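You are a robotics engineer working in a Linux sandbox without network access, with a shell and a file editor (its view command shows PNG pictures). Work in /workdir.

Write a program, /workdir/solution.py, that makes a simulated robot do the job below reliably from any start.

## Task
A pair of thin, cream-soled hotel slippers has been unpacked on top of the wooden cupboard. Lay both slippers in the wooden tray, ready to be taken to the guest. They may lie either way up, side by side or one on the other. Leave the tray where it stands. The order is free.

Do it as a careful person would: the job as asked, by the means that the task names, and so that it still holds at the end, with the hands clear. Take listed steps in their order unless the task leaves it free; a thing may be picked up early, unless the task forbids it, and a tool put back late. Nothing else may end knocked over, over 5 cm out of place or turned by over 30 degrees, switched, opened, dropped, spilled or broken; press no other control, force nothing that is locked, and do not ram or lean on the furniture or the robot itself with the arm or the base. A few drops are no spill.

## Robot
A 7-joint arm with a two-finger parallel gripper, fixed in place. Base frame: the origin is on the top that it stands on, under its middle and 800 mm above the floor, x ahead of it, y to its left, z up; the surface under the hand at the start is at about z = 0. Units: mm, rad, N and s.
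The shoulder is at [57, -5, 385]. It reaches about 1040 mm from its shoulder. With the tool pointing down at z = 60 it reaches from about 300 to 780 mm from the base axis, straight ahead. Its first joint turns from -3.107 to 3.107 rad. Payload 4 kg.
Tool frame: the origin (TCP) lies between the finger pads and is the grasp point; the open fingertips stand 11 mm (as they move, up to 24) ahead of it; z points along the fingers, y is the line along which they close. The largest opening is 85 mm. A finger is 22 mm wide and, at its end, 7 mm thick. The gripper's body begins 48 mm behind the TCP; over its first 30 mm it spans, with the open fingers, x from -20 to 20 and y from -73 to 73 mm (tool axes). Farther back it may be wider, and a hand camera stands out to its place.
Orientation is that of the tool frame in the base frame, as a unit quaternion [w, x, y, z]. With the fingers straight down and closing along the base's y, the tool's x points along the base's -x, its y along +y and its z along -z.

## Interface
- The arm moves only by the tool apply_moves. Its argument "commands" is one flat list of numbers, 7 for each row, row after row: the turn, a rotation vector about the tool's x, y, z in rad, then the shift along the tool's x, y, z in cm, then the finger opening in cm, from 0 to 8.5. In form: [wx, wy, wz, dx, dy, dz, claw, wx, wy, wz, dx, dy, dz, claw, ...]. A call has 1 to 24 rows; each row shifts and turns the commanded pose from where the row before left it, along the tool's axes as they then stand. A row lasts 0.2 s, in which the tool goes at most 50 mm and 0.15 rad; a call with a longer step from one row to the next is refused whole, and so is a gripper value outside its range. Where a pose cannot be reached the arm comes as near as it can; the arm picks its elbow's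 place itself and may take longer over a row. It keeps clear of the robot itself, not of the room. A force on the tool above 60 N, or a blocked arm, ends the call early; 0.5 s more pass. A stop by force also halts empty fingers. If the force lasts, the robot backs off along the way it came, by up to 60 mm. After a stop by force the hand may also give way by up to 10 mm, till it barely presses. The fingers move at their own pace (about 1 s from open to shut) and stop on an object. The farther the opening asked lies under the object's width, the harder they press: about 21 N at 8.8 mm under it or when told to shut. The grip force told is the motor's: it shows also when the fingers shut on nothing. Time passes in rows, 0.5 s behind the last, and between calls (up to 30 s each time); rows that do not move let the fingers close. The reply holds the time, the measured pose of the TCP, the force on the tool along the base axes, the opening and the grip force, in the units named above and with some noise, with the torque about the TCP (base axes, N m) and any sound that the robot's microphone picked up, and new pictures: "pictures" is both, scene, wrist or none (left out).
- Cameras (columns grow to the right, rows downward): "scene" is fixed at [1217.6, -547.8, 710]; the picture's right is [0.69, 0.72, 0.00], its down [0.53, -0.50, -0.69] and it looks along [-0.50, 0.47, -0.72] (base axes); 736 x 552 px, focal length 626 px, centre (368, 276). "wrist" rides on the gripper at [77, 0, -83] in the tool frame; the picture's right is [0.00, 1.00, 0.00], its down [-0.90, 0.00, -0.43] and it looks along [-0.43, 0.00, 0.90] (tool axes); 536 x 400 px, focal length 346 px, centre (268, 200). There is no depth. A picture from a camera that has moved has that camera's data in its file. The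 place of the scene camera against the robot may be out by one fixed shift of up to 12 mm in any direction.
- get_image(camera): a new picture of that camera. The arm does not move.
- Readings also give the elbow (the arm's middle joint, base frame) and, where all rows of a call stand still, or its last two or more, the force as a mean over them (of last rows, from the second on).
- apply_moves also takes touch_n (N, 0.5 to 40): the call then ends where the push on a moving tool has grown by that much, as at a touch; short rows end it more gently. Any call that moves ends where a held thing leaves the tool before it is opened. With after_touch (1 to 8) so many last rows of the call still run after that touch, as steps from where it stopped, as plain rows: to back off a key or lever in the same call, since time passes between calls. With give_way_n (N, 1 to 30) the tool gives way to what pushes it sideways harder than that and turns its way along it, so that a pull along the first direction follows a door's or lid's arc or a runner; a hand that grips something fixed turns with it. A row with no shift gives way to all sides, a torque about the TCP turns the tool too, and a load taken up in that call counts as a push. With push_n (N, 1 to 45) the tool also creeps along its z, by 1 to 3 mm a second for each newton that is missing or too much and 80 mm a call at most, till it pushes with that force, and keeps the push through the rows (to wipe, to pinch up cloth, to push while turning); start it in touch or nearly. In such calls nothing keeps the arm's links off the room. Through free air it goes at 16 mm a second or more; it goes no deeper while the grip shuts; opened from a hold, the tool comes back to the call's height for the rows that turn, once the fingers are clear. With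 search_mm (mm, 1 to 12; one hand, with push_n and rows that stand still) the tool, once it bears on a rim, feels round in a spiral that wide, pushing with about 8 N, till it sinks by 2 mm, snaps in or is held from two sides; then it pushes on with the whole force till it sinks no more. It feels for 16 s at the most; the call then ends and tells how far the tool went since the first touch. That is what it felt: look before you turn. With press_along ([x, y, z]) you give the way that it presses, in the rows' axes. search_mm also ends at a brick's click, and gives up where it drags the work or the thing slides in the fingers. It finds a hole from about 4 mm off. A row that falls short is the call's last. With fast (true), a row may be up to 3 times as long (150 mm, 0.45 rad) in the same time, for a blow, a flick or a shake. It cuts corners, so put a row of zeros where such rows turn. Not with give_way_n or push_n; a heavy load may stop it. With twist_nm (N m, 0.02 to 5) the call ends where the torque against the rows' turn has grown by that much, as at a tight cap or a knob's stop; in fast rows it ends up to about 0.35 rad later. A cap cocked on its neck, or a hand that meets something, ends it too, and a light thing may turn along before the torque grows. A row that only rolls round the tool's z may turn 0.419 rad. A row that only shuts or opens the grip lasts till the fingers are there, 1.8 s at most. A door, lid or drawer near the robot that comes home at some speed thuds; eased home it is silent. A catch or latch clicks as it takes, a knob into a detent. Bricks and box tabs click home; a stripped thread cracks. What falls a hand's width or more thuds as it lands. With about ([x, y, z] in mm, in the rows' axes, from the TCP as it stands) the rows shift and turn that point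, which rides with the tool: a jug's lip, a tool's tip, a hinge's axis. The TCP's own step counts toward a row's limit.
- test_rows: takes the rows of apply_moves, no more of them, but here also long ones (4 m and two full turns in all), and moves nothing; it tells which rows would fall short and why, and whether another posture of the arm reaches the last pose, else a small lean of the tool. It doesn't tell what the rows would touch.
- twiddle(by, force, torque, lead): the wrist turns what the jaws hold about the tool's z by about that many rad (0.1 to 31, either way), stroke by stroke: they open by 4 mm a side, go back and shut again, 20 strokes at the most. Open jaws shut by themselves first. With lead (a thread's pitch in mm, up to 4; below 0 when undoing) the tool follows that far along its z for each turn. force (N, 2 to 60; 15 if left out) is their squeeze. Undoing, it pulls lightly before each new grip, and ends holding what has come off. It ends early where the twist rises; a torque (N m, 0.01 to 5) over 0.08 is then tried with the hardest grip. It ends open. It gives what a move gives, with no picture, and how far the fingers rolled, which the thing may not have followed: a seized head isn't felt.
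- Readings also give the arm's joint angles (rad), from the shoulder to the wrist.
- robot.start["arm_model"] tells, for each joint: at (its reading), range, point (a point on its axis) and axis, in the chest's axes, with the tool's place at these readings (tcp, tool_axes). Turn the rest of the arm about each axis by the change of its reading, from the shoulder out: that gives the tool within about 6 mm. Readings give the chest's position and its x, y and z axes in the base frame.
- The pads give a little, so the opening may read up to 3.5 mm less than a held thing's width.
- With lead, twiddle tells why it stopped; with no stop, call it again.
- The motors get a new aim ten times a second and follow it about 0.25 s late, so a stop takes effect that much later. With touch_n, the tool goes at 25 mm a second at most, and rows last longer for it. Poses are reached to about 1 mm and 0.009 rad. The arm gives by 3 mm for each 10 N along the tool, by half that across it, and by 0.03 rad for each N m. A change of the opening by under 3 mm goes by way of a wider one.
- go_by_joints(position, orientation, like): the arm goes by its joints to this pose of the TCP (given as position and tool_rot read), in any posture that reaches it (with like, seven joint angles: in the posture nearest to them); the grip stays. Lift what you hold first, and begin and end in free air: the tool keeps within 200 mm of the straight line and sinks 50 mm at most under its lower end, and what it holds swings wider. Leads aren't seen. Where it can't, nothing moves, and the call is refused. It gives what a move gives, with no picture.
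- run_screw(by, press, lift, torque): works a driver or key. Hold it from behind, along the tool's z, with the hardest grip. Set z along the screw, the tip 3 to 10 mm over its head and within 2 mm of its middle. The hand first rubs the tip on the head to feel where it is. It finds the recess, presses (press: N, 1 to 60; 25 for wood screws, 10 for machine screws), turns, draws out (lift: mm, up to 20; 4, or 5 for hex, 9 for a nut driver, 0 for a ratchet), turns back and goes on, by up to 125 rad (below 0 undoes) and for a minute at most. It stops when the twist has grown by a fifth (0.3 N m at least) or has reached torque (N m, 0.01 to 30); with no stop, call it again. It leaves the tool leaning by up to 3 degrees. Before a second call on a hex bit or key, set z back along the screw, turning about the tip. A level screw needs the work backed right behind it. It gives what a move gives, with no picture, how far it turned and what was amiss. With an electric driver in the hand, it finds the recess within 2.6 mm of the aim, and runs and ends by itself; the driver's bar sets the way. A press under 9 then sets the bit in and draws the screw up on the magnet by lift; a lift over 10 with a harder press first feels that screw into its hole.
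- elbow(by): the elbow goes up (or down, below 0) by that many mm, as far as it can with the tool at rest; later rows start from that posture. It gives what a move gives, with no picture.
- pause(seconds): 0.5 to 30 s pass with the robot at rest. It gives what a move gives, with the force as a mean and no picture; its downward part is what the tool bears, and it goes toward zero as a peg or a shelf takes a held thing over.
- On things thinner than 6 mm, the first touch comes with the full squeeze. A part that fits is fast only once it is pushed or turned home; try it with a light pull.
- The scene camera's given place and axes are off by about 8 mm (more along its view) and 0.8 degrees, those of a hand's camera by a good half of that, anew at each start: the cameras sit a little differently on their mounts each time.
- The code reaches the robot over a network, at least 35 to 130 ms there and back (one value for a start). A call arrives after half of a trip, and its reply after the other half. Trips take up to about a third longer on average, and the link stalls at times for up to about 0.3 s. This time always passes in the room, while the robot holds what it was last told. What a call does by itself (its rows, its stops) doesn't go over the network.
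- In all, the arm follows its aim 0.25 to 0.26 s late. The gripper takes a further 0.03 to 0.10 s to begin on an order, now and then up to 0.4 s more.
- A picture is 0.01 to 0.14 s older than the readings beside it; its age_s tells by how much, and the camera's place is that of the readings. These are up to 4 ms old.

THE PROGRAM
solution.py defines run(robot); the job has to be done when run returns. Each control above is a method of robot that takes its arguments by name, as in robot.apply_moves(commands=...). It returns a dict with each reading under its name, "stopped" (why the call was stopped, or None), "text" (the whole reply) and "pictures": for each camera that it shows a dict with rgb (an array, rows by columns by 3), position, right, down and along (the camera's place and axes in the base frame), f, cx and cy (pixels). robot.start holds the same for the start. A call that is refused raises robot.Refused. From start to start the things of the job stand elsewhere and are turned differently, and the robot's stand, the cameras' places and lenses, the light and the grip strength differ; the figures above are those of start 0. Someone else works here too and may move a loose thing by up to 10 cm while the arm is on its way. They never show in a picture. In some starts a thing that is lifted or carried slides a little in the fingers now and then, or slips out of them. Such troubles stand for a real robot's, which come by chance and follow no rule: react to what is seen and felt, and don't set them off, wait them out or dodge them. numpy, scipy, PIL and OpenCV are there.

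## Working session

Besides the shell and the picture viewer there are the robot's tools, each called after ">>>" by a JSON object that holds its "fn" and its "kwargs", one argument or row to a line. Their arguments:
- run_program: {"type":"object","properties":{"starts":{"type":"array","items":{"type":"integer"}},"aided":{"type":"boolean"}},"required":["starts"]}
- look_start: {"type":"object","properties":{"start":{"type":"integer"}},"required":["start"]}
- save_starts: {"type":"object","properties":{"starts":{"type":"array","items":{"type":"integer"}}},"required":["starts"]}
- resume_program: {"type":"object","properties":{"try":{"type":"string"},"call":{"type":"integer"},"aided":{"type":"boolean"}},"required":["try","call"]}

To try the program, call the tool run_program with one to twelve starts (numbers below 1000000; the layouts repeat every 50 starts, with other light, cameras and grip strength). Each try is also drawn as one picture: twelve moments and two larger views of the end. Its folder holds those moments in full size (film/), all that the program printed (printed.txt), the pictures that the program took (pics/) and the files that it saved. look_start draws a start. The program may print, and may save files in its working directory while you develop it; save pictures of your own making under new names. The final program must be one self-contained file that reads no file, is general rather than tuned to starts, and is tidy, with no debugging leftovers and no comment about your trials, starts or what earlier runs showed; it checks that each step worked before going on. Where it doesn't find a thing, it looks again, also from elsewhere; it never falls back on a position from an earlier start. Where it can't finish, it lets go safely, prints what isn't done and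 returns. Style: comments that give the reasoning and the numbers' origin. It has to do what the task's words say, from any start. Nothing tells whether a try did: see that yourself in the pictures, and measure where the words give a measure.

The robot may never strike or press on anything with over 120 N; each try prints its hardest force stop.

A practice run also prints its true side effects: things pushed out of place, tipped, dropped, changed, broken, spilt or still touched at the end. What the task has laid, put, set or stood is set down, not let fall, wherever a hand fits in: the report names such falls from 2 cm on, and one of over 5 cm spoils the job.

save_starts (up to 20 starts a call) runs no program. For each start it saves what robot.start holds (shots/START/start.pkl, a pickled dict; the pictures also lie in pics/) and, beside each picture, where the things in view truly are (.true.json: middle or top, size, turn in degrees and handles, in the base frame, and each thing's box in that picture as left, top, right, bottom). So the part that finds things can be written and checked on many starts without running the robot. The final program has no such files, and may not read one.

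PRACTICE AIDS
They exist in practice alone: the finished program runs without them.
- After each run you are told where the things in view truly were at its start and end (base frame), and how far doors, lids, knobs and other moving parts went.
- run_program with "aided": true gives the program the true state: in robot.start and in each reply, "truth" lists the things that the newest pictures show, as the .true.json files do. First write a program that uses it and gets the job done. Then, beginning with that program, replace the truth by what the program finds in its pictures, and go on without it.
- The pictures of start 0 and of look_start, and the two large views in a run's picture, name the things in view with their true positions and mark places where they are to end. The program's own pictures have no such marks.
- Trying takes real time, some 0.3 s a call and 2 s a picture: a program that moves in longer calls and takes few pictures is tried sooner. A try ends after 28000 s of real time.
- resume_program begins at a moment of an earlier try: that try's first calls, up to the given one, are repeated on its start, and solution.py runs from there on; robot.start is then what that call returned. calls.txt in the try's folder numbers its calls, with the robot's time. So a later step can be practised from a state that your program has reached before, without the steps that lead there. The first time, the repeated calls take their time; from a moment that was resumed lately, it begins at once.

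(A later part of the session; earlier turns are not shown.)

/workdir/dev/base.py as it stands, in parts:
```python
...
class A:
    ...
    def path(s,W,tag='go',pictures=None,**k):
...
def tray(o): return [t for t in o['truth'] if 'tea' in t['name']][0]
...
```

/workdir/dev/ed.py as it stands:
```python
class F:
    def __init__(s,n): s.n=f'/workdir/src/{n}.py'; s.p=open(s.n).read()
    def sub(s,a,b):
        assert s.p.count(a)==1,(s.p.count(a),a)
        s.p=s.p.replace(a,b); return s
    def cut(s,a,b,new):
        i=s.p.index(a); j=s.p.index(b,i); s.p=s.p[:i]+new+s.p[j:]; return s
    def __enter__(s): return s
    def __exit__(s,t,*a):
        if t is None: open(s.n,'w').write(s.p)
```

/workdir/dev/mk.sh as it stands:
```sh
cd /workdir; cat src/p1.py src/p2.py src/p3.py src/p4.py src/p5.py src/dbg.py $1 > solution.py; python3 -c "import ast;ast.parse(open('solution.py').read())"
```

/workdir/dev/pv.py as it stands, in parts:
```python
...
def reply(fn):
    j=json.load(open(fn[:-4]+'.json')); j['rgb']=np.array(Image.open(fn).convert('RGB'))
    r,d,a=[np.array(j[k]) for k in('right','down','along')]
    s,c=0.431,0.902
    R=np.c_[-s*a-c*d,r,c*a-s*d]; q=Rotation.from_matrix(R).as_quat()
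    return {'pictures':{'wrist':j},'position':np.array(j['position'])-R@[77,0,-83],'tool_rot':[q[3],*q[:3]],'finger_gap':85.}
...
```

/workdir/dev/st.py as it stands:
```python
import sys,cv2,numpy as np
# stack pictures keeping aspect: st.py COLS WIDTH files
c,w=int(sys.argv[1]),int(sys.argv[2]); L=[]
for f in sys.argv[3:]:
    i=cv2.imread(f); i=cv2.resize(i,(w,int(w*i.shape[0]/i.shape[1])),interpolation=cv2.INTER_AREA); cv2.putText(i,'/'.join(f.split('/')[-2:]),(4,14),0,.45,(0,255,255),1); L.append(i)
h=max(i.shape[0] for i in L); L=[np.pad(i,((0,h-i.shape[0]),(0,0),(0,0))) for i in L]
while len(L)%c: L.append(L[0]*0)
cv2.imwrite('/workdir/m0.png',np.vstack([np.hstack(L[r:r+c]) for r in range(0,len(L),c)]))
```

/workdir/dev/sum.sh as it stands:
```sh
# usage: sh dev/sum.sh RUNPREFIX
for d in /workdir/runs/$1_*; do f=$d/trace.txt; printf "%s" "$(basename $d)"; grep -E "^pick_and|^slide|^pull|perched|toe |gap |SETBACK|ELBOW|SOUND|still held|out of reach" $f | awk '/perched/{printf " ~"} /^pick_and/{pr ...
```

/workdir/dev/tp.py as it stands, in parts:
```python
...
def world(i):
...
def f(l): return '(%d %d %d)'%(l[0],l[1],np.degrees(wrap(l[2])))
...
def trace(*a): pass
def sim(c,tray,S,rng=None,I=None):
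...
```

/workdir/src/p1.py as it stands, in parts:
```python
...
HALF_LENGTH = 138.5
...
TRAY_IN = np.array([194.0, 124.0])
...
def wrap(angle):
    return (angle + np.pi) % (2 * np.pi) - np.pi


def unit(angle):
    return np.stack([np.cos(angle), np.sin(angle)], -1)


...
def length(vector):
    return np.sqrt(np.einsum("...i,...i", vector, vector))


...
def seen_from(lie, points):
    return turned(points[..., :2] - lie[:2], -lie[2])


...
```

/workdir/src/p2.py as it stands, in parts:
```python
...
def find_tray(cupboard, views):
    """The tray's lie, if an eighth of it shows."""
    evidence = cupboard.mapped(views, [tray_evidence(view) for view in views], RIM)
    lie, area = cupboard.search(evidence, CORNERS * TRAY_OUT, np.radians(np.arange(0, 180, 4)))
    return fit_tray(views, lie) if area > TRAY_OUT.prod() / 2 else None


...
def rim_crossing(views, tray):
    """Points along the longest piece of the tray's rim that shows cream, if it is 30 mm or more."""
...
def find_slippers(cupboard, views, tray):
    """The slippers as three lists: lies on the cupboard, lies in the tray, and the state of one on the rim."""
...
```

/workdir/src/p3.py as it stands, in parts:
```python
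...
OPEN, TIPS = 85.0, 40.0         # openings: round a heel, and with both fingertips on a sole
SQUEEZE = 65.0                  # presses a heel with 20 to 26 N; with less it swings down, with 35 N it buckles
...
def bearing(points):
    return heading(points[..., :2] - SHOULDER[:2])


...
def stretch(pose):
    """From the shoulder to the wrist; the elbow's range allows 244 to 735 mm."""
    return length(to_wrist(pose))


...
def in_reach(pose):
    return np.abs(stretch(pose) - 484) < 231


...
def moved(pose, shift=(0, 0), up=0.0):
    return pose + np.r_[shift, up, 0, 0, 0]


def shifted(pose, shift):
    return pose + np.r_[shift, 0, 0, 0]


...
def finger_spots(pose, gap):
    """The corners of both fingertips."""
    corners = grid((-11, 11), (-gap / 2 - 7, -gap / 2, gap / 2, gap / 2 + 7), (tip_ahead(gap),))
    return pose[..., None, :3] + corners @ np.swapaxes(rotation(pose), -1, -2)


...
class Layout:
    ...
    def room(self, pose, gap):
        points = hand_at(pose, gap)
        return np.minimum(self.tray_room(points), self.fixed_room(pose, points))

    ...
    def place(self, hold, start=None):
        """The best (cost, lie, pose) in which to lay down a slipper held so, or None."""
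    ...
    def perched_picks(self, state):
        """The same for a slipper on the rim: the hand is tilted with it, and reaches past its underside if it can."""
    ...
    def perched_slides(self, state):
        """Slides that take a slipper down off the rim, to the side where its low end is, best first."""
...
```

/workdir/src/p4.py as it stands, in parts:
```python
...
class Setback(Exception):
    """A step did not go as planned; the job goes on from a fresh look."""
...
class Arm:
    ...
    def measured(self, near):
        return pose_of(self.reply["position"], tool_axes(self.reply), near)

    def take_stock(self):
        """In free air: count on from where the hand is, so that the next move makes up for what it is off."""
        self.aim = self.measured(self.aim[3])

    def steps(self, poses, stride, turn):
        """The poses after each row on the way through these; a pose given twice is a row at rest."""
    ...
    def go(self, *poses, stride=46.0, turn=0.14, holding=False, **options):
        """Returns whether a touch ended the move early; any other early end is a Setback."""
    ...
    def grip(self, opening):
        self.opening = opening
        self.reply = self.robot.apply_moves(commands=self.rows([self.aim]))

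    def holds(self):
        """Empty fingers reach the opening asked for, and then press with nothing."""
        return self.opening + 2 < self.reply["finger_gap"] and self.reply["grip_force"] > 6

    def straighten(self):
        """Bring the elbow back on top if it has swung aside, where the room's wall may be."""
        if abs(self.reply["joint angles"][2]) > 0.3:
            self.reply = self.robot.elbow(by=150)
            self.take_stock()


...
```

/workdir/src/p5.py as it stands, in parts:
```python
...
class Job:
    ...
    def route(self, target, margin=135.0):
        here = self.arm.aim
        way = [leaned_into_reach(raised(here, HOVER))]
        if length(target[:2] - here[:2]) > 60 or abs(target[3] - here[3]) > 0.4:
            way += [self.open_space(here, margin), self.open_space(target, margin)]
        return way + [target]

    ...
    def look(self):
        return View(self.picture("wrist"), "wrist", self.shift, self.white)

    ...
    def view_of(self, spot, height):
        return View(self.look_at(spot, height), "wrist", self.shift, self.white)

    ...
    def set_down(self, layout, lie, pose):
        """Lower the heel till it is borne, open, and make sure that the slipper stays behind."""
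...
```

```bash
cd /workdir && cat > dev/sq.py <<'E'
import sys; sys.argv=sys.argv[:1]
exec(open('dev/tp.py').read().split('if __name__')[0])
_o=Job.options
def opts(self,L):
    for o in _o(self,L):
        if o[0]==self.pick_and_lay:
            h=o[2][0]; c0,g,p=L.place(h,o[3]); cost,lies,poses=L.known_places[h]
            cost=cost+5*np.abs(poses[:,3]-o[3][3])+0.02*length(lies[:,:2]-o[3][:2])
            loc=wrap(lies[:,2]-L.tray[2]); heel=seen_from(L.tray,lies[:,:2]-HALF_LENGTH*unit(lies[:,2]))
            run=(TRAY_IN[0]+np.sign(np.cos(loc))*heel[:,0])/np.abs(np.cos(loc))
            end=poses.copy(); end[:,:2]-=(run+10)[:,None]*unit(lies[:,2])
            ok=(np.abs(np.sin(loc))<.27)&(stretch(end)<730)&(L.room(end,OPEN)>2)
            R.append('%3.0f/%3.0f(%d)'%(c0,cost[ok].min() if ok.any() else -1,np.degrees(abs(np.arcsin(np.sin(g[2]-L.tray[2]))))))
        yield o
Job.options=opts
from multiprocessing import Pool
R=[]
def one(i):
    R.clear(); c,tray,S=world(i); r=sim(c,tray,S); return i,f(tray),list(R),r[:70]
with Pool(2) as P:
    for o in P.imap(one,range(50)): print(*o,flush=True)
E
time python3 dev/sq.py
```

```text
0 (879 2 136) [' 27/ 29(15)', ' 38/ 39(15)'] pick 0/H tip7; slide (300 -80 8)>(390 -80 8); pick -8/T tip9; 
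1 (934 90 18) [' 31/ 32(7)', ' 36/ 37(7)'] pick 0/T tip9; slide (350 -30 8)>(440 -30 8); pick 0/T tip9; 
2 (686 28 -4) ['  5/ 40(7)', ' 22/ 22(14)'] pick 0/H tip0; pick -28/T tip0; 
3 (875 -11 168) [' 33/ 41(22)', ' 23/ 26(22)'] pick 0/H tip0; slide (350 -30 8)>(440 -30 8); pick 0/T tip0; 
4 (838 76 -22) [' 23/ 30(22)', ' 42/ 43(22)'] pick 0/H tip0; pick -22/T tip13; 
5 (850 12 20) [' 28/ 59(22)', ' 24/ 26(14)'] pick 0/H tip0; slide (300 -80 8)>(390 -80 8); pick -8/T tip0; 
6 (600 39 104) [' 14/ 14(22)', ' 24/ 24(22)'] pick -22/T tip0; pull0 x3; pick 0/H tip0; 
7 (630 87 -162) ['  6/ 50(7)', ' 19/ 19(7)'] pick 0/H tip0; pick -28/T tip0; 
8 (515 58 -97) [' 10/ 12(14)', ' 15/ 15(7)'] pull1 x3; pick 0/H tip0; pull0 x3; pull0 x1; slide (212 -66 27)>(272 -
9 (643 39 -93) [' 13/ 13(22)', ' 23/ 25(22)'] pick -22/T tip0; pull0 x1; pick 0/H tip0; 
10 (651 -11 -179) ['  6/ 45(7)', ' 21/ 21(7)'] pick 0/H tip0; pick -28/T tip0; 
11 (717 51 -75) [' 10/ 11(15)', ' 26/ 26(7)'] pick 0/H tip0; pick -22/T tip0; 
12 (952 40 -4) [' 37/ 37(0)', ' 40/ 41(0)'] pick 0/T tip10; slide (350 -30 8)>(440 -30 8); pick 0/T tip12; 
13 (932 91 -172) [' 32/ 33(15)', ' 34/ 34(0)'] pick 0/T tip9; slide (350 -30 8)>(440 -30 8); pick 0/T tip9; 
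14 (566 135 173) ['  9/ 10(22)', ' 18/ 18(0)'] slide (260 -83 22)>(290 -83 22); pick -28/T tip0; pull0 x2; pick 0/H t
15 (630 -18 161) ['  6/  6(22)', ' 24/ 26(14)'] pick -22/H tip0; pull0 x2; slide (257 -16 6)>(317 -16 81); pick 0/H ti
16 (608 46 -139) [' 10/ 26(14)', ' 21/ 21(7)'] pull1 x2; pick 0/H tip0; pull0 x3; pull0 x2; pick -22/T tip0; 
17 (776 -29 96) [' 14/ 15(0)', ' 32/ 32(0)'] pick 0/H tip0; pick -28/T tip0; 
18 (882 45 127) [' 25/ 25(0)', ' 44/ 44(0)'] pick 0/H tip4; slide (300 -30 8)>(390 -60 8); pick -8/T tip12; 
19 (910 -24 -6) [' 45/ 54(22)', ' 28/ 31(14)'] pick 0/H tip6; slide (350 -30 8)>(440 -30 8); pick 0/T tip4; 
20 (953 6 -6) [' 38/ 38(22)', ' 42/ 42(0)'] pick 0/T tip12; slide (350 -80 8)>(410 -110 8); pick 0/T tip10; 
21 (654 98 0) ['  9/  9(14)', ' 18/ 51(0)'] pick -22/T tip0; pull0 x3; pick 0/H tip0; 
22 (863 80 -4) [' 33/ 40(22)', ' 28/ 29(14)'] pick 0/H tip0; slide (350 -30 8)>(395 -30 8); pick -8/T tip2; 
23 (688 68 86) [' 10/ 12(14)', ' 25/ 25(7)'] pick 0/H tip0; pick -22/T tip0; 
24 (-21 897 -70) [' 36/ 36(0)', ' 46/ 46(7)'] pick 0/T tip12; slide (30 350 98)>(30 440 98); pick 0/T tip13; 
25 (727 38 162) ['  5/ 31(22)', ' 24/ 24(0)'] pick -8/H tip0; pick -22/T tip1; 
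26 (825 -20 102) [' 17/ 28(0)', ' 40/ 40(0)'] pick 0/H tip1; pick -14/T tip9; 
27 (679 75 168) ['  5/  5(15)', ' 22/ 22(22)'] pull1 x1; pick -14/H tip0; pull0 x1; pick -28/T tip0; 
28 (776 56 86) [' 14/ 15(0)', ' 32/ 32(14)'] pick 0/H tip0; pick -28/T tip1; 
29 (642 -7 168) ['  6/ 43(15)', ' 25/ 25(22)'] slide (291 112 -179)>(276 142 -179); pick 0/H tip0; pull0 x3; slide (2
30 (631 46 -59) [' 13/ 13(22)', ' 22/ 23(14)'] pick -28/T tip0; pull0 x2; pick 0/H tip0; 
31 (705 86 -167) ['  9/  9(7)', ' 21/ 59(7)'] pick -22/T tip0; pull0 x2; pick 0/H tip3; 
32 (654 42 -36) [' 11/ 11(22)', ' 21/ 22(14)'] pick -22/T tip0; pull0 x3; slide (313 171 -174)>(283 171 -174); pick 0
33 (800 30 -154) ['  7/ 33(22)', ' 32/ 32(15)'] pick -22/H tip0; pick -22/T tip4; 
34 (970 -6 -74) ['107/ -1(22)', '123/123(0)'] pick 0/H tip27; slide (350 -80 8)>(410 -110 8); pick 0/T tip26; 
35 (727 44 162) ['  6/ 32(22)', ' 26/ 26(7)'] pick -8/H tip0; pick -28/T tip0; 
36 (564 -45 176) [' 11/ 13(14)', ' 19/ 19(0)'] pull0 x3; pull0 x3; slide (197 -104 15)>(227 -74 105); pick 0/H tip0; 
37 (655 76 -92) [' 11/ 12(14)', ' 25/ 25(7)'] pick 0/H tip0; pick -28/T tip0; 
38 (886 38 50) [' 28/ 28(0)', ' 40/ 41(14)'] pick 0/H tip3; slide (300 -30 8)>(390 -60 8); pick -8/T tip12; 
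39 (932 70 -29) [' 45/ 46(7)', ' 41/ 46(22)'] pick 0/H tip12; slide (350 -30 8)>(440 -30 8); pick 0/T tip8; 
40 (614 125 6) ['  6/ 49(15)', ' 22/ 22(7)'] slide (168 95 136)>(198 185 166); pick 0/H tip0; pull0 x3; slide (258 
41 (997 35 -49) [' 99/ 99(0)', '101/116(22)'] pick 0/H tip24; slide (350 -30 8)>(440 -30 8); pick 0/T tip25; 
42 (730 142 2) ['  7/ 38(7)', ' 24/ 24(0)'] pick -8/H tip1; pick -22/T tip0; 
43 (766 30 -4) ['  7/ 37(7)', ' 28/ 28(0)'] pick -14/H tip0; pick -28/T tip4; 
44 (629 37 157) [' 10/ 10(14)', ' 19/ 20(15)'] pick -14/T tip0; pull0 x3; pick 0/H tip0; 
45 (661 126 -170) ['  9/  9(0)', ' 16/ 54(7)'] pick -28/T tip0; pull0 x1; pick 0/H tip0; 
46 (629 43 124) [' 12/ 12(15)', ' 22/ 22(15)'] pick -14/T tip0; pull0 x3; pick 0/H tip0; 
47 (553 53 136) [' 10/ 11(22)', ' 17/ 17(0)'] pull0 x1; slide (239 -47 11)>(284 -77 4); pick -28/T tip0; pull0 x1; s
48 (747 19 18) [' 10/ 10(7)', ' 23/ 68(15)'] pick -22/T tip0; slide (369 120 -176)>(354 135 -176); pick -8/H tip3; 
49 (787 58 -143) [' 10/ 23(0)', ' 36/ 36(7)'] pick -14/H tip0; pick -28/T tip8; 
real	2m50.562s
user	5m13.926s
sys	0m11.744s
```

```bash
cd /workdir && R=runs/026_start209; python3 dev/st.py 2 780 $R/s05.jpg $R/s06.jpg $R/pics/159_wrist.png $R/pics/179_wrist.png; cat $R/printed.txt | tail -20 | cut -c1-300
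```

```text
Trying again: harness drop.
Trying again: the slipper is not where it was.
Trying again: stopped in row 4: the held thing left the tool; the commanded pose is now the measured one.
Trying again: stopped in row 4: the held thing left the tool; the commanded pose is now the measured one.
Both slippers lie in the tray.
```

View /workdir/m0.png

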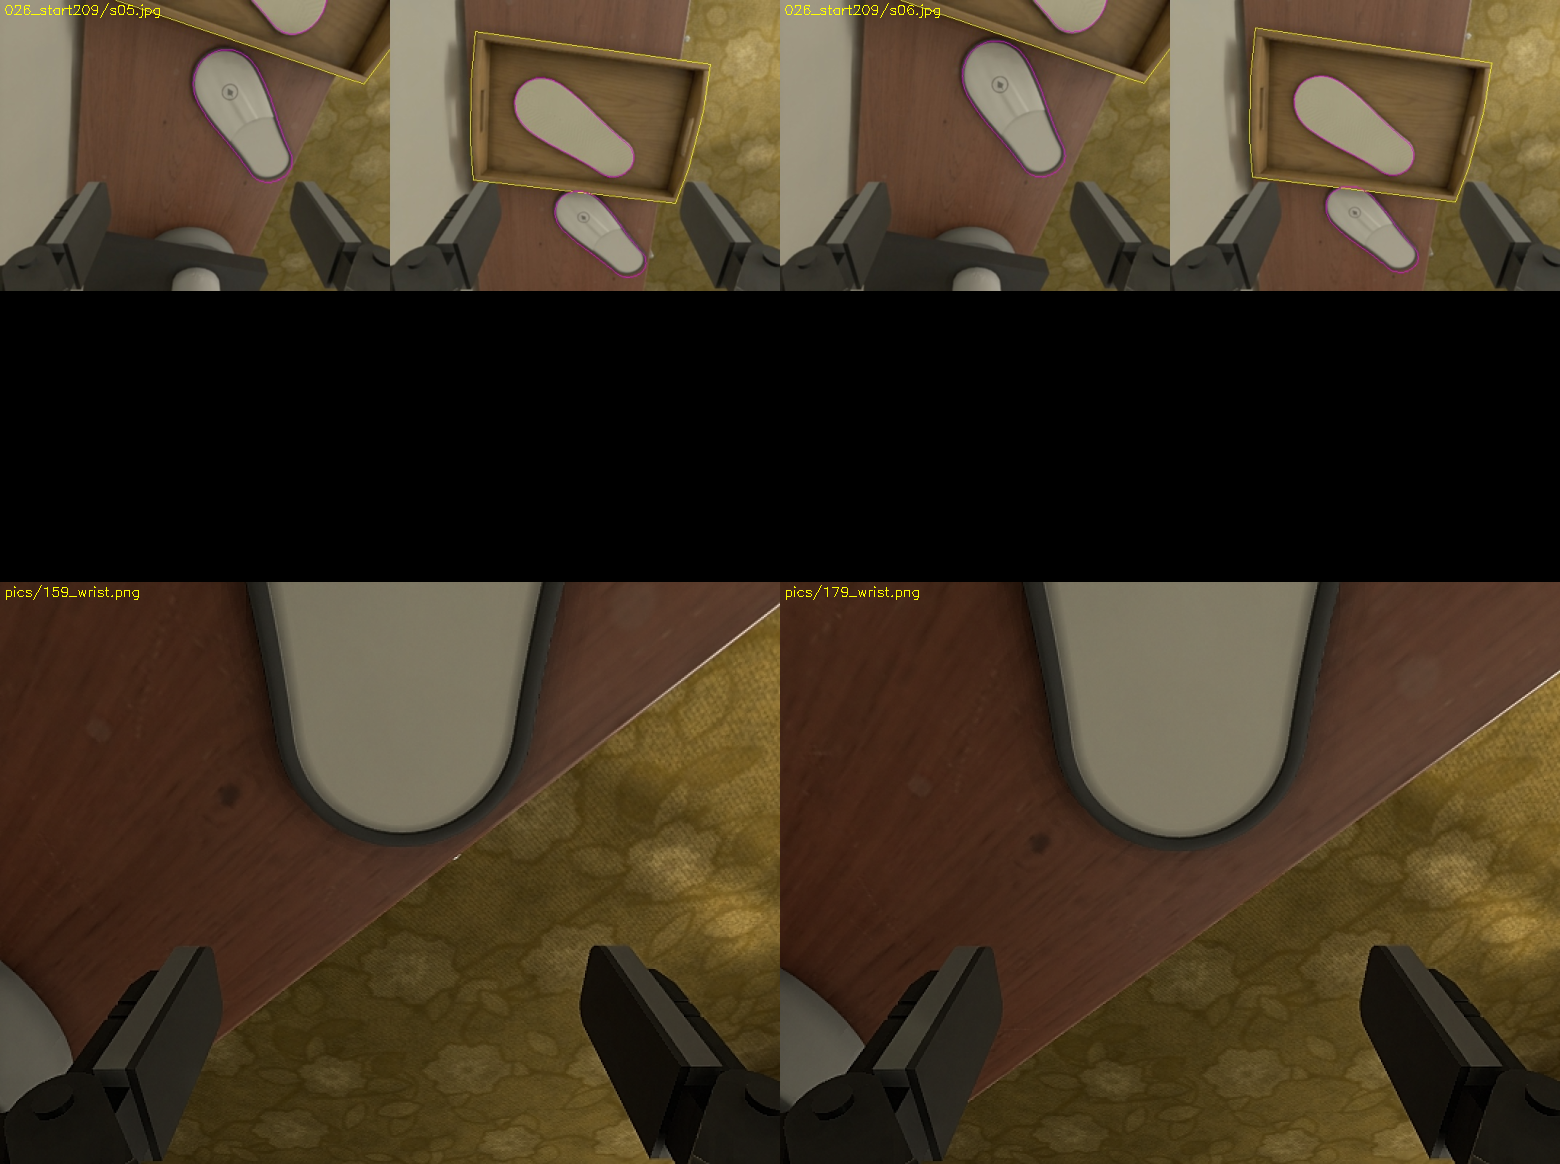

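```bash
cd /workdir && cp -r src /tmp/src_before_strip && python3 - <<'E'
import sys; sys.path.insert(0,'dev')
from ed import F
with F('p3') as f:
    f.sub('''        for other in self.inside:
            cost = cost + 25 *''','''        # A slipper that sticks between the open fingers is stripped off with its heel against an end wall,
        # so places count for more from which the hand can back 10 mm past that point.
        forward = unit(lies[:, 2])
        along = np.cos(lies[:, 2] - self.tray[2])
        heel = seen_from(self.tray, lies[:, :2] - HALF_LENGTH * forward)[:, 0]
        backed = poses.copy()
        backed[:, :2] -= ((TRAY_IN[0] + heel * np.sign(along)) / np.abs(along) + 10)[:, None] * forward
        cost += 12 * ((np.abs(along) < 0.96) | ~in_reach(backed) | (self.room(backed, OPEN) < 2))
        for other in self.inside:
            cost = cost + 25 *''')
with F('p2') as f:
    f.sub('''def find_slippers(cupboard, views, tray):''','''def find_slippers(cupboard, views, tray, crossing):''')
    f.sub('''    crossing, outside, inside, perched = rim_crossing(views, tray), [], [], []
''','''    outside, inside, perched = [], [], []
''')
with F('p4') as f:
    f.sub('''class Arm:''','''class Stuck(Exception):
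    """Going on would do more harm than stopping."""


class Arm:''')
with F('p5') as f:
    f.sub('''        self.failed, self.just_slid = [], False
''','''        self.failed, self.just_slid = [], False
        self.felt_high = None       # where the fingertips last met a sole well above its seen height
''')
    f.cut('''        for distance in (600, 850, 1050, 420, None):''','''                # One slipper may hide''','''        felt, self.felt_high = self.felt_high, None
        for distance in (600, 850, 1050, 420, None):
            tray = find_tray(self.cupboard, views)
            if tray is not None:
                # A slipper that only just leans on the rim looks like a flat one, but feels different.
                self.tray, crossing = tray, rim_crossing(views, tray, otherwise=felt)
                if crossing is not None:
                    views = [self.view_of(crossing.mean(0), 400)] + views
                    crossing = rim_crossing(views, tray, otherwise=felt)
                outside, inside, perched = find_slippers(self.cupboard, views, tray, crossing)
''')
    f.sub('''        if not -8.5 < level < 14:
''','''        if level >= 14:
            self.felt_high = finger_spots(pose, TIPS).mean(0)[None, :2]
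        if not -8.5 < level < 14:
''')
    f.cut('''        for state in layout.perched:
            for _, hold''','''        # The pictures leave 6 mm''','''        for state in layout.perched:
            ways = [[(self.pick_and_lay, state, (hold, pose), pose) for _, hold, pose in layout.perched_picks(state)],
                    [(self.slide, state, (poses,), poses[0]) for _, poses in layout.perched_slides(state)]]
            # One that is rolled by over 20 degrees leaves the lower finger no room to get a hold.
            yield from itertools.chain(*(ways if abs(state[5]) < np.radians(20) else ways[::-1]))
''')
    f.sub('''                self.set_down(layout, lie, grasp)
''','''                self.set_down(layout, lie, grasp, run=30)
''')
    f.sub('''        self.set_down(layout, goal, pose)
''','''        self.set_down(layout, goal, pose, run=130)
''')
    f.sub('''    def set_down(self, layout, lie, pose):
        """Lower the heel till it is borne, open, and make sure that the slipper stays behind."""''','''    def set_down(self, layout, lie, pose, run):
        """Lower the heel till it is borne, open, and make sure that the slipper stays behind.

        If it does not, it is drawn heel first by up to `run` mm, till the tray's wall strips it off.
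        """''')
    f.cut('''        for distance in (14, 30, 60, 14):''','''    # ---- sliding''','''        low = arm.aim
        for distance in (14, run, run, run):
            arm.grip(OPEN)
            trace("   open", arm.reply["finger_gap"], arm.reply["grip_force"])
            # Backing toward the heel's narrow end frees a slipper that is wedged between the open fingers.
            backs = np.linspace(low, moved(low, -distance * unit(lie[2]), 2), distance // 2 + 1)
            free = (layout.room(backs, OPEN) > 2) & (stretch(backs) < 730)
            back = backs[np.logical_and.accumulate(free[1:]).sum()]
            arm.go(back, moved(back, up=28), stride=7)
            arm.grip(SQUEEZE)
            if not arm.holds():
                return arm.grip(OPEN)
            trace("   still held", arm.reply["finger_gap"], arm.reply["grip_force"])
            self.look()
            arm.go(back, low, stride=5, touch_n=3)
        arm.grip(OPEN)
        raise Stuck("a slipper sticks between the open fingers, and would fall if the hand left")

''')
    f.cut('''        arm.go(over, over)
''','''        # Sliding up the heel's taper''','''        arm.go(over, over)
        for _ in range(2):
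            # The arm may stop 4 mm short, and a hold that shallow lets the toe swing down: so feel for the top.
            touched = arm.go(shifted(entry, -6 * normal), stride=2.6, touch_n=4)
            trace("   down", arm.measured(arm.aim[3])[:3] - entry[:3], arm.reply["contact_force"], touched)
            if (arm.reply["position"] - entry[:3]) @ normal < (6 if len(lie) == 6 else 3):
                break
            # A slipper that lies right side up shows only its insole, and its heel reaches 8 mm farther than that.
            entry = shifted(entry, -10 * forward)
            arm.go(over)
            if arm.go(shifted(over, -10 * forward), touch_n=3):
                raise Setback("the hand met something behind the heel")
        else:
            raise Setback("a finger came down on the slipper")
''')
    f.sub('''            except (Setback, self.robot.Refused) as setback:''','''            except Stuck as stuck:
                return print(f"Not done: {stuck}.")
            except (Setback, self.robot.Refused) as setback:''')
with F('p2') as f:
    f.sub('''def rim_crossing(views, tray):''','''def rim_crossing(views, tray, otherwise):''')
    f.sub('''    if not runs.any():
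        return None''','''    if not runs.any():
        return otherwise''')
E
cat dev/grips.py; cat runs/025*/trace.txt runs/026*/trace.txt | grep "   down" | sed 's/\[ */[/' | awk -F'[][]' '{n=split($2,a," "); print a[3]}' | sort -n | tr '\n' ' '
```

```text
import re,glob,sys
rows=[]
for pre in sys.argv[1:]:
  for fn in sorted(glob.glob(f'/workdir/runs/{pre}_*/trace.txt')):
    txt=open(fn).read()
    for blk in re.split(r'\n(?=pick_and_lay)',txt)[1:]:
        blk=re.split(r'\nt \d+ q',blk)[0]
        nums=lambda s:[float(x) for x in re.findall(r'-?\d+\.?\d*',s)]
        d=re.search(r'down (.*)',blk); g=re.search(r'gap (.*)',blk)
        if not(d and g): continue
        d=nums(d.group(1)); g=nums(g.group(1)); h=nums(blk.split('\n')[0])
        toes=[int(x) for x in re.findall(r'toe (-?\d+)',blk)]
        hs=[float(x) for x in re.findall(r' h (\d+\.\d)',blk)]
        rows.append((d[2],g[4],g[0],g[1],round((h[7]**2+h[8]**2)**.5),toes,hs[1] if len(hs)>1 else None,'SB' if 'SETBACK' in blk else '',fn.split('/')[-2][-3:]))
rows.sort(key=lambda r:r[0])
import numpy as np
print(len(rows),'corr',np.corrcoef([r[0] for r in rows],[r[1] for r in rows])[0,1])
for lo,hi in((-9,.5),(.5,1.5),(1.5,2.5),(2.5,3.5),(3.5,99)):
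    s=[r for r in rows if lo<=r[0]<hi]
    if s: print(lo,hi,len(s),'Fz %.1f'%np.mean([r[1] for r in s]),'SB',sum(r[7]=='SB' for r in s))
for r in rows:
    if r[7] or r[0]>2.5 or min(r[5]+[999])<150: print(r)
-6.9 -6. -5.8 -5.5 -5.2 -4.8 -2.9 -1.5 -1. -1. -1. -0.9 -0.2 -0.2 -0.2 -0.2 -0.2 -0.1 -0.1 -0.1 -0.1 -0.1 -0.1 -0.1 -0.1 -0. -0. -0. 0. 0. 0. 0.1 0.1 0.1 0.1 0.1 0.1 0.1 0.1 0.2 0.2 0.2 0.2 0.2 0.3 0.3 0.3 0.4 0.4 0.4 0.4 0.4 0.4 0.5 0.6 0.6 0.7 2.6 3.6 4.5 
```

```bash
cd /workdir && sed -i 's/@ normal < (6 if len(lie) == 6 else 3)/@ normal < (6 if len(lie) == 6 else 2)/' src/p5.py && cat > dev/wedge.py <<'E'


_set_down = Job.set_down
def _narrow(self, *a, **k):
    arm, grip = self.arm, self.arm.grip
    arm.grip = lambda o: grip(83.8 if o == OPEN else o)
    try:
        _set_down(self, *a, **k)
    finally:
        del arm.grip
    arm.grip(OPEN)
Job.set_down = _narrow
E
sh dev/mk.sh dev/wedge.py && python3 dev/tp.py 0 2 9 34
```

```text
2 pick -14/H tip0; pick -28/T tip0;  6s
9 pick -22/T tip0; pull0 x1; pick 0/H tip0;  5s
34 pick 0/H tip27; slide (350 -80 8)>(410 -110 8); pick 0/T tip26;  3s
```

>>> {"fn": "run_program", "kwargs": {
  "starts": [209,207,203,234,218,223],
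  "aided": true
}}

```text
start 209: the program ran to its end; ended at 150 s after 74 calls; force stops 0; side effects: none; picture: runs/027_start209/film.png
truly, at the start (base frame, mm): grey-edged slipper middle [362.0, -28.0, 6.0]; tea tray top [643.0, 39.0, 9.0], turned -93.0 degrees; grey-edged slipper middle [355.0, 119.0, 6.0]; wooden tray middle [643.0, 39.0, 31.0], turned -93.0 degrees
truly, at the end (base frame, mm): grey-edged slipper middle [636.0, 24.0, 15.0]; tea tray top [647.0, 39.0, 9.0], turned -93.0 degrees; grey-edged slipper middle [675.0, 96.0, 23.0]; wooden tray middle [647.0, 39.0, 31.0], turned -93.0 degrees
truly, parts that move: top amenity cupboard drawer slides from 0 (shut) to 308 (open) mm: 0 at the start, 0 to 0 on the way, 0 at the end; left amenity cupboard door turns from 0 (shut) to 108 (open) degrees: 0 at the start, 0 to 0 on the way, 0 at the end; middle amenity cupboard drawer slides from 0 (shut) to 308 (open) mm: 0 at the start, 0 to 0 on the way, 0 at the end
Both slippers lie in the tray.

start 207: the program ran to its end; ended at 134 s after 70 calls; force stops 0; side effects: none; picture: runs/027_start207/film.png
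truly, at the start (base frame, mm): grey-edged slipper middle [310.0, -27.0, 6.0]; tea tray top [630.0, 87.0, 9.0], turned -162.0 degrees; grey-edged slipper middle [221.0, 93.0, 6.0]; wooden tray middle [630.0, 87.0, 31.0], turned -162.0 degrees
truly, at the end (base frame, mm): grey-edged slipper middle [662.0, 107.0, 23.0]; tea tray top [641.0, 90.0, 9.0], turned -162.0 degrees; grey-edged slipper middle [587.0, 97.0, 15.0]; wooden tray middle [641.0, 90.0, 31.0], turned -162.0 degrees
truly, parts that move: top amenity cupboard drawer slides from 0 (shut) to 308 (open) mm: 0 at the start, 0 to 0 on the way, 0 at the end; left amenity cupboard door turns from 0 (shut) to 108 (open) degrees: 0 at the start, 0 to 0 on the way, 0 at the end
Both slippers lie in the tray.

start 203: the program ran to its end; ended at 156 s after 72 calls; force stops 0; side effects: none; picture: runs/027_start203/film.png
truly, at the start (base frame, mm): grey-edged slipper middle [362.0, -28.0, 6.0]; tea tray top [875.0, -11.0, 9.0], turned 169.0 degrees; grey-edged slipper middle [358.0, 119.0, 6.0]; wooden tray middle [875.0, -11.0, 31.0], turned 169.0 degrees
truly, at the end (base frame, mm): grey-edged slipper middle [877.0, -25.0, 15.0]; tea tray top [875.0, -11.0, 9.0], turned 169.0 degrees; grey-edged slipper middle [881.0, 9.0, 23.0]
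truly, parts that move: top amenity cupboard drawer slides from 0 (shut) to 308 (open) mm: 0 at the start, 0 to 0 on the way, 0 at the end; left amenity cupboard door turns from 0 (shut) to 108 (open) degrees: 0 at the start, 0 to 0 on the way, 0 at the end
Both slippers lie in the tray.

start 234: the program ran to its end; ended at 354 s after 182 calls; force stops 0; side effects: none; picture: runs/027_start234/film.png
truly, at the start (base frame, mm): grey-edged slipper middle [362.0, -78.0, 6.0]; tea tray top [970.0, -6.0, 9.0], turned -74.0 degrees; grey-edged slipper middle [358.0, 69.0, 6.0]
truly, at the end (base frame, mm): grey-edged slipper middle [938.0, 36.0, 23.0]; tea tray top [970.0, -6.0, 9.0], turned -74.0 degrees; grey-edged slipper middle [986.0, 10.0, 15.0]
truly, parts that move: top amenity cupboard drawer slides from 0 (shut) to 308 (open) mm: 0 at the start, 0 to 0 on the way, 0 at the end; middle amenity cupboard drawer slides from 0 (shut) to 308 (open) mm: 0 at the start, 0 to 0 on the way, 0 at the end; left amenity cupboard door turns from 0 (shut) to 108 (open) degrees: 0 at the start, 0 to 0 on the way, 0 at the end
Trying again: stopped in row 6: the arm was blocked (forearm on something outside); the commanded pose is now the measured one.
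Trying again: stopped in row 9: the arm was blocked (forearm on something outside); the commanded pose is now the measured one.
Trying again: the slipper has swung down between the fingers.
Both slippers lie in the tray.

start 218: the program ran to its end; ended at 206 s after 103 calls; force stops 0; side effects: none; picture: runs/027_start218/film.png
truly, at the start (base frame, mm): grey-edged slipper middle [312.0, -28.0, 6.0]; tea tray top [882.0, 45.0, 9.0], turned 127.0 degrees; grey-edged slipper middle [308.0, 119.0, 6.0]
truly, at the end (base frame, mm): grey-edged slipper middle [860.0, 33.0, 24.0]; tea tray top [882.0, 45.0, 9.0], turned 127.0 degrees; grey-edged slipper middle [838.0, 74.0, 15.0]
truly, parts that move: top amenity cupboard drawer slides from 0 (shut) to 308 (open) mm: 0 at the start, 0 to 0 on the way, 0 at the end
Both slippers lie in the tray.

start 223: the program ran to its end; ended at 146 s after 71 calls; force stops 0; side effects: none; picture: runs/027_start223/film.png
truly, at the start (base frame, mm): grey-edged slipper middle [362.0, -28.0, 6.0]; tea tray top [688.0, 68.0, 9.0], turned 87.0 degrees; grey-edged slipper middle [358.0, 119.0, 6.0]; wooden tray middle [688.0, 68.0, 31.0], turned 87.0 degrees
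truly, at the end (base frame, mm): grey-edged slipper middle [695.0, 73.0, 22.0]; tea tray top [688.0, 68.0, 9.0], turned 87.0 degrees; grey-edged slipper middle [658.0, 122.0, 15.0]; wooden tray middle [688.0, 68.0, 31.0], turned 87.0 degrees
truly, parts that move: top amenity cupboard drawer slides from 0 (shut) to 308 (open) mm: 0 at the start, 0 to 0 on the way, 0 at the end; middle amenity cupboard drawer slides from 0 (shut) to 308 (open) mm: 0 at the start, 0 to 0 on the way, 0 at the end; left amenity cupboard door turns from 0 (shut) to 108 (open) degrees: 0 at the start, 0 to 0 on the way, 0 at the end
Both slippers lie in the tray.
```

```bash
cd /workdir && sh dev/sum.sh 027 | cut -c1-400; cat runs/027_start234/trace.txt | cut -c1-170; for s in 207 209; do grep -A12 "   laid" runs/027_start$s/trace.txt | grep -v "^      h" | grep -E "laid|open|still"; done
```

```text
027_start203 P(18) 180 205 P(19) 244 290
027_start207 P(28) 224 299 P(28) 209 209
027_start209 P(27) 191 234 P(26) 200 -35
027_start218 P(18) 224 191 HELD S P(20) 200 141 HELD
027_start223 P(29) 268 242 P(28) 180 189
027_start234 P(19) 172 303 S P(20) 189 E69 E48 [stopped in row 6: the arm was blocked (forea] P(19) 208 E50 [stopped in row 9: the arm was blocked (forea] P(20) 44 [the slipper has swung down between the finge] P(19) 199 E66 245 HELD
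t 13 q [ 0.1  0.7  0.2  0.9 -0.2  0.9  0.1] tray (969 -2 106) out (368 70 -177) (351 -79 8) in
pick_and_lay [367.8  70.3 182.9] [468.6  75.3  11.    2.8  -0.   -0. ]
   close [2.1 0. ] z 10 sole 81/81
   down [ 0.9 -0.4  0. ] [-0.1, 0.6, 0.2] True
   gap 78.6 19.8 [-1.1, 0.3, 8.4]
      h 77.5 17.1
      h 76.5 19.4
   toe 172 slope 0 behind 117
      h 76.5 18.7
      h 76.5 18.2
      h 76.5 18.9
      h 76.5 18.9
   tray change [ 0.2 -0.2 -0.1]
   toe 303 slope 30 behind 123
      h 76.5 18.2
      h 76.5 19.0
   laid [0.8 0.7 5.4] False [-0.8, 0.0, -0.5] 76.5
   open 84.3 0.2
t 83 q [ 0.   0.2 -0.   1.8  0.   1.1 -0. ] tray (969 -1 106) out (351 -79 8) in (978 19 -48)
slide [351.1 -78.6   7.9] [ 411.2 -108.6   31.5    7.9    0.     0. ]
   close [ 2.  -0.6] z 10 sole 85/85
   press level 0.2 [0.2, 0.2, 1.5]
   slid [-3.5, 1.8, 8.3] [-2.8 -0.2  2.7]
t 115 q [-0.   0.8 -0.   0.8  0.   1.  -0. ] tray (969 -2 106) out (408 -109 8) in (978 19 -48)
pick_and_lay [ 407.5 -109.3    7.7] [ 307.4 -122.7   11.     7.7    0.     0. ]
   close [ 1.2 -1.1] z 10 sole 30/30
   down [ 0.4 -0.2  0. ] [0.0, 0.6, 0.9] True
   gap 79.1 20.3 [-0.3, 0.2, 9.9]
      h 77.5 17.3
      h 76.4 18.9
   toe 189 slope 4 behind 111
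      h 76.4 19.0
      ELBOW 69 nominal 141 [ 1.   0.5  0.6  2.3 -0.1  0.4 -1.2] t 145.0
      h 76.4 19.0
      ELBOW 48 nominal 136 [ 1.   0.5  0.7  2.2 -0.2  0.5 -1.4] t 146.7
   stop: stopped in row 6: the arm was blocked (forearm on something outside); the commanded pose is now the measured one
      h 76.4 18.6
      h 76.4 17.7
      h 77.1 18.3
   laid [1.3 0.1 7.6] False [0.3, 0.6, -0.5] 77.1
   open 84.7 0.1
SETBACK stopped in row 6: the arm was blocked (forearm on something outside); the commanded pose is now the measured one
t 173 q [-0.   0.8 -0.1  0.8  0.1  1.  -0. ] tray (969 -2 106) out (423 -107 7) in (978 19 -48)
pick_and_lay [ 423.2 -107.3    7.2] [ 323.  -120.    11.     7.2    0.     0. ]
   close [ 1.9 -1.2] z 10 sole 30/30
   down [-0.2  0.1  0.1] [0.2, 0.0, 1.4] True
   gap 78.3 19.5 [-0.4, 0.0, 9.1]
      h 75.9 19.2
      h 75.9 18.6
   toe 208 slope 8 behind 114
      h 75.9 17.9
      h 75.9 18.3
      ELBOW 50 nominal 136 [ 0.9  0.6  0.6  2.  -0.2  0.6 -1.4] t 206.5
   stop: stopped in row 9: the arm was blocked (forearm on something outside); the commanded pose is now the measured one
      h 75.9 18.7
      h 75.9 18.0
      h 75.9 18.5
   laid [ 0.6 -0.2  6.2] False [-0.1, 0.4, 0.1] 75.9
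   open 84.1 0.0
SETBACK stopped in row 9: the arm was blocked (forearm on something outside); the commanded pose is now the measured one
t 234 q [-0.   0.8 -0.1  0.8  0.1  1.  -0. ] tray (969 -2 106) out (440 -106 7) in (977 19 -48)
pick_and_lay [ 439.6 -106.2    6.6] [ 339.3 -117.8   11.     6.6    0.     0. ]
   close [ 0.  -1.4] z 8 sole 32/32
   down [ 0.2 -0.3  0.3] [0.9, -0.2, 2.1] True
   gap 77.8 20.3 [0.1, 0.9, 11.7]
      h 74.3 17.4
      h 71.1 19.0
   toe 44 slope -30 behind 117
      h 71.5 21.0
      h 72.3 20.9
   laid [-0.5 -0.2  6.2] False [-1.3, 0.5, 1.3] 72.3
   open 84.2 0.0
SETBACK the slipper has swung down between the fingers
t 280 q [-0.1  0.8 -0.2  0.8  0.1  1.  -0.1] tray (969 -2 106) out (456 -104 7) in (978 19 -48)
pick_and_lay [ 455.6 -104.     6.6] [ 355.3 -115.6   11.     6.6    0.     0. ]
   close [ 1.8 -1.1] z 10 sole 30/30
   down [0.7 1.3 0.2] [-0.1, 0.2, 1.0] True
   gap 77.6 19.9 [-0.8, 0.2, 10.9]
      h 76.0 16.7
      h 75.0 18.7
   toe 199 slope 6 behind 117
      h 75.0 18.3
      h 75.0 18.5
      ELBOW 66 nominal 136 [ 0.5  1.   0.5  1.1 -0.3  1.1 -1.3] t 315.8
      h 75.0 17.9
   tray change [ 1.2  0.  -0.2]
   toe 245 slope 16 behind 123
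      h 75.0 18.2
      h 75.0 18.4
   laid [0.4 0.7 7.5] False [0.6, -0.2, -1.0] 75.0
   open 83.7 0.1
   still held 73.7 17.4
   open 83.4 0.0
t 354 q [ 0.1  0.2  0.   1.8 -0.   1.1  0. ] tray (969 -2 106) out in (933 47 -64) (978 18 -46)
   laid [-0.7  1.1  7.6] False [0.9, -0.7, 0.3] 73.4
   open 83.8 0.0
   laid [-0.5 -0.5 13.3] True [-0.3, 0.5, 1.5] 73.1
   open 84.0 0.1
   laid [ 1.4 -2.6  4.8] False [0.1, -0.9, 0.3] 73.6
   open 83.6 1.1
   laid [ 0.2  0.3 10.6] True [-0.2, 0.0, 2.7] 71.3
   open 84.2 0.0
```

View /workdir/runs/027_start234/film.png

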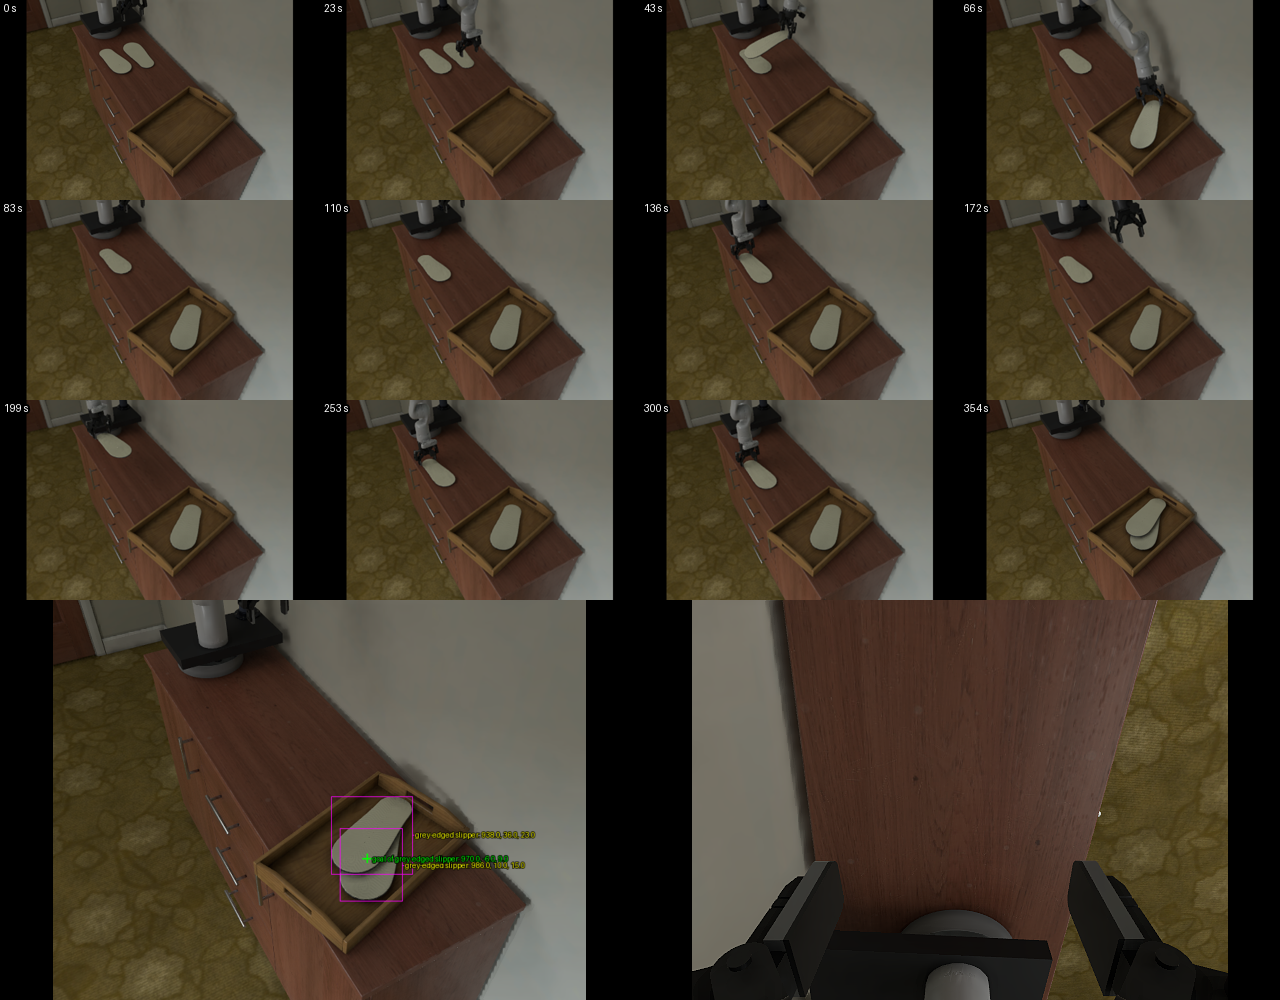

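```bash
cd /workdir && grep -H ELBOW runs/02[2-7]_*/trace.txt | sed 's/runs.//; s/.trace.txt//' | cut -c1-150; ls -d runs/*start*34 runs/*start*84 runs/*start*41 runs/*start*91; tail -5 runs/027_start234/calls.txt; grep -n "toe -35" -B12 -A8 runs/027_start209/trace.txt
```

```text
027_start234:      ELBOW 69 nominal 141 [ 1.   0.5  0.6  2.3 -0.1  0.4 -1.2] t 145.0
027_start234:      ELBOW 48 nominal 136 [ 1.   0.5  0.7  2.2 -0.2  0.5 -1.4] t 146.7
027_start234:      ELBOW 50 nominal 136 [ 0.9  0.6  0.6  2.  -0.2  0.6 -1.4] t 206.5
027_start234:      ELBOW 66 nominal 136 [ 0.5  1.   0.5  1.1 -0.3  1.1 -1.3] t 315.8
runs/013_start34
runs/016_start34
runs/016_start41
runs/020_start41
runs/021_start41
runs/027_start234
178 350.2 s apply_moves
179 350.2 s get_image
180 353.2 s apply_moves
181 354.2 s apply_moves
182 354.3 s get_image
16-t 83 q [-0.   0.3 -0.3  1.7  0.1  1.1 -0.1] tray (646 43 87) out (365 121 -177) in (634 15 70)
17-pick_and_lay [365.1 120.5 183.1] [464.4 125.9  12.3   3.1   8.    0.4]
18-   close [ 1.8 -0.5] z 11 sole 54/54
19-   down [-0.3 -0.4  0.7] [-0.1, 0.7, 0.7] True
20-   gap 75.5 26.7 [-2.3, -1.4, 12.2]
21-      h 71.9 23.9
22-      h 71.2 22.4
23-   toe 200 slope 6 behind 117
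24-      h 70.9 20.1
25-      h 70.4 20.3
26-      h 70.4 20.0
27-   tray change [1.2 0.  0.2]
28:   toe -35 slope -64 behind 93
29-      h 71.3 20.2
30-      h 71.3 20.4
31-   laid [ 0.2  0.3 10.6] True [-0.2, 0.0, 2.7] 71.3
32-   open 84.2 0.0
33-t 150 q [ 0.1  0.3 -0.2  1.8  0.   1.1 -0. ] tray (647 43 87) out in (675 89 90) (633 15 69)ls: cannot access 'runs/*start*84': No such file or directory
ls: cannot access 'runs/*start*91': No such file or directory
```

```bash
cd /workdir && python3 - <<'E'
import sys; sys.path.insert(0,'dev')
from ed import F
with F('p4') as f:
    f.cut('''    def straighten(self):''','''

def view_pose''','''    def sweep(self, *poses, stride=46.0, turn=0.14, **options):
        """A long move through free air. The elbow drifts aside by up to 0.4 rad for each rad that the
        hand twists, and the room's wall is near: so it is brought back on top after every half rad."""
        way = np.array([self.aim, *self.steps(poses, stride, turn)])
        twist = np.cumsum(np.abs(np.diff(way[:, 3] - bearing(way))))
        for part in np.split(way[1:], np.flatnonzero(np.diff(twist // 0.5)) + 1):
            if self.go(*part, stride=stride, turn=turn, **options):
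                return True
            if abs(self.reply["joint angles"][2]) > 0.15:
                before = self.reply["joint angles"][2], self.reply["t"]
                self.reply = self.robot.elbow(by=150)
                trace("      q3 %.2f > %.2f in %.1f s" % (before[0], self.reply["joint angles"][2], self.reply["t"] - before[1]), self.measured(self.aim[3])[:3] - self.aim[:3])
                self.take_stock()
        return False
''')
with F('p5') as f:
    f.sub('''        self.arm.go(*self.route(target, margin), target)
        self.arm.straighten()
''','''        self.arm.sweep(*self.route(target, margin), target)
''')
    f.sub('''        self.arm.go(*self.route(view_pose(spot, height), margin))
        self.arm.straighten()
''','''        self.arm.sweep(*self.route(view_pose(spot, height), margin))
''')
    f.sub('''            arm.go(*poses[~near], stride=25, turn=0.1, holding=True)
            if arm.go(*poses[near], touch_n=2.5, holding=True):''','''            arm.sweep(*poses[~near], stride=25, turn=0.1, holding=True)
            if arm.sweep(*poses[near], touch_n=2.5, holding=True):''')
    f.sub('''self.arm.go(*trail[:0:-1], stride=22''','''self.arm.sweep(*trail[:0:-1], stride=22''')
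E
grep -n straighten src/*.py; sh dev/mk.sh
```

```text
(no output)
```

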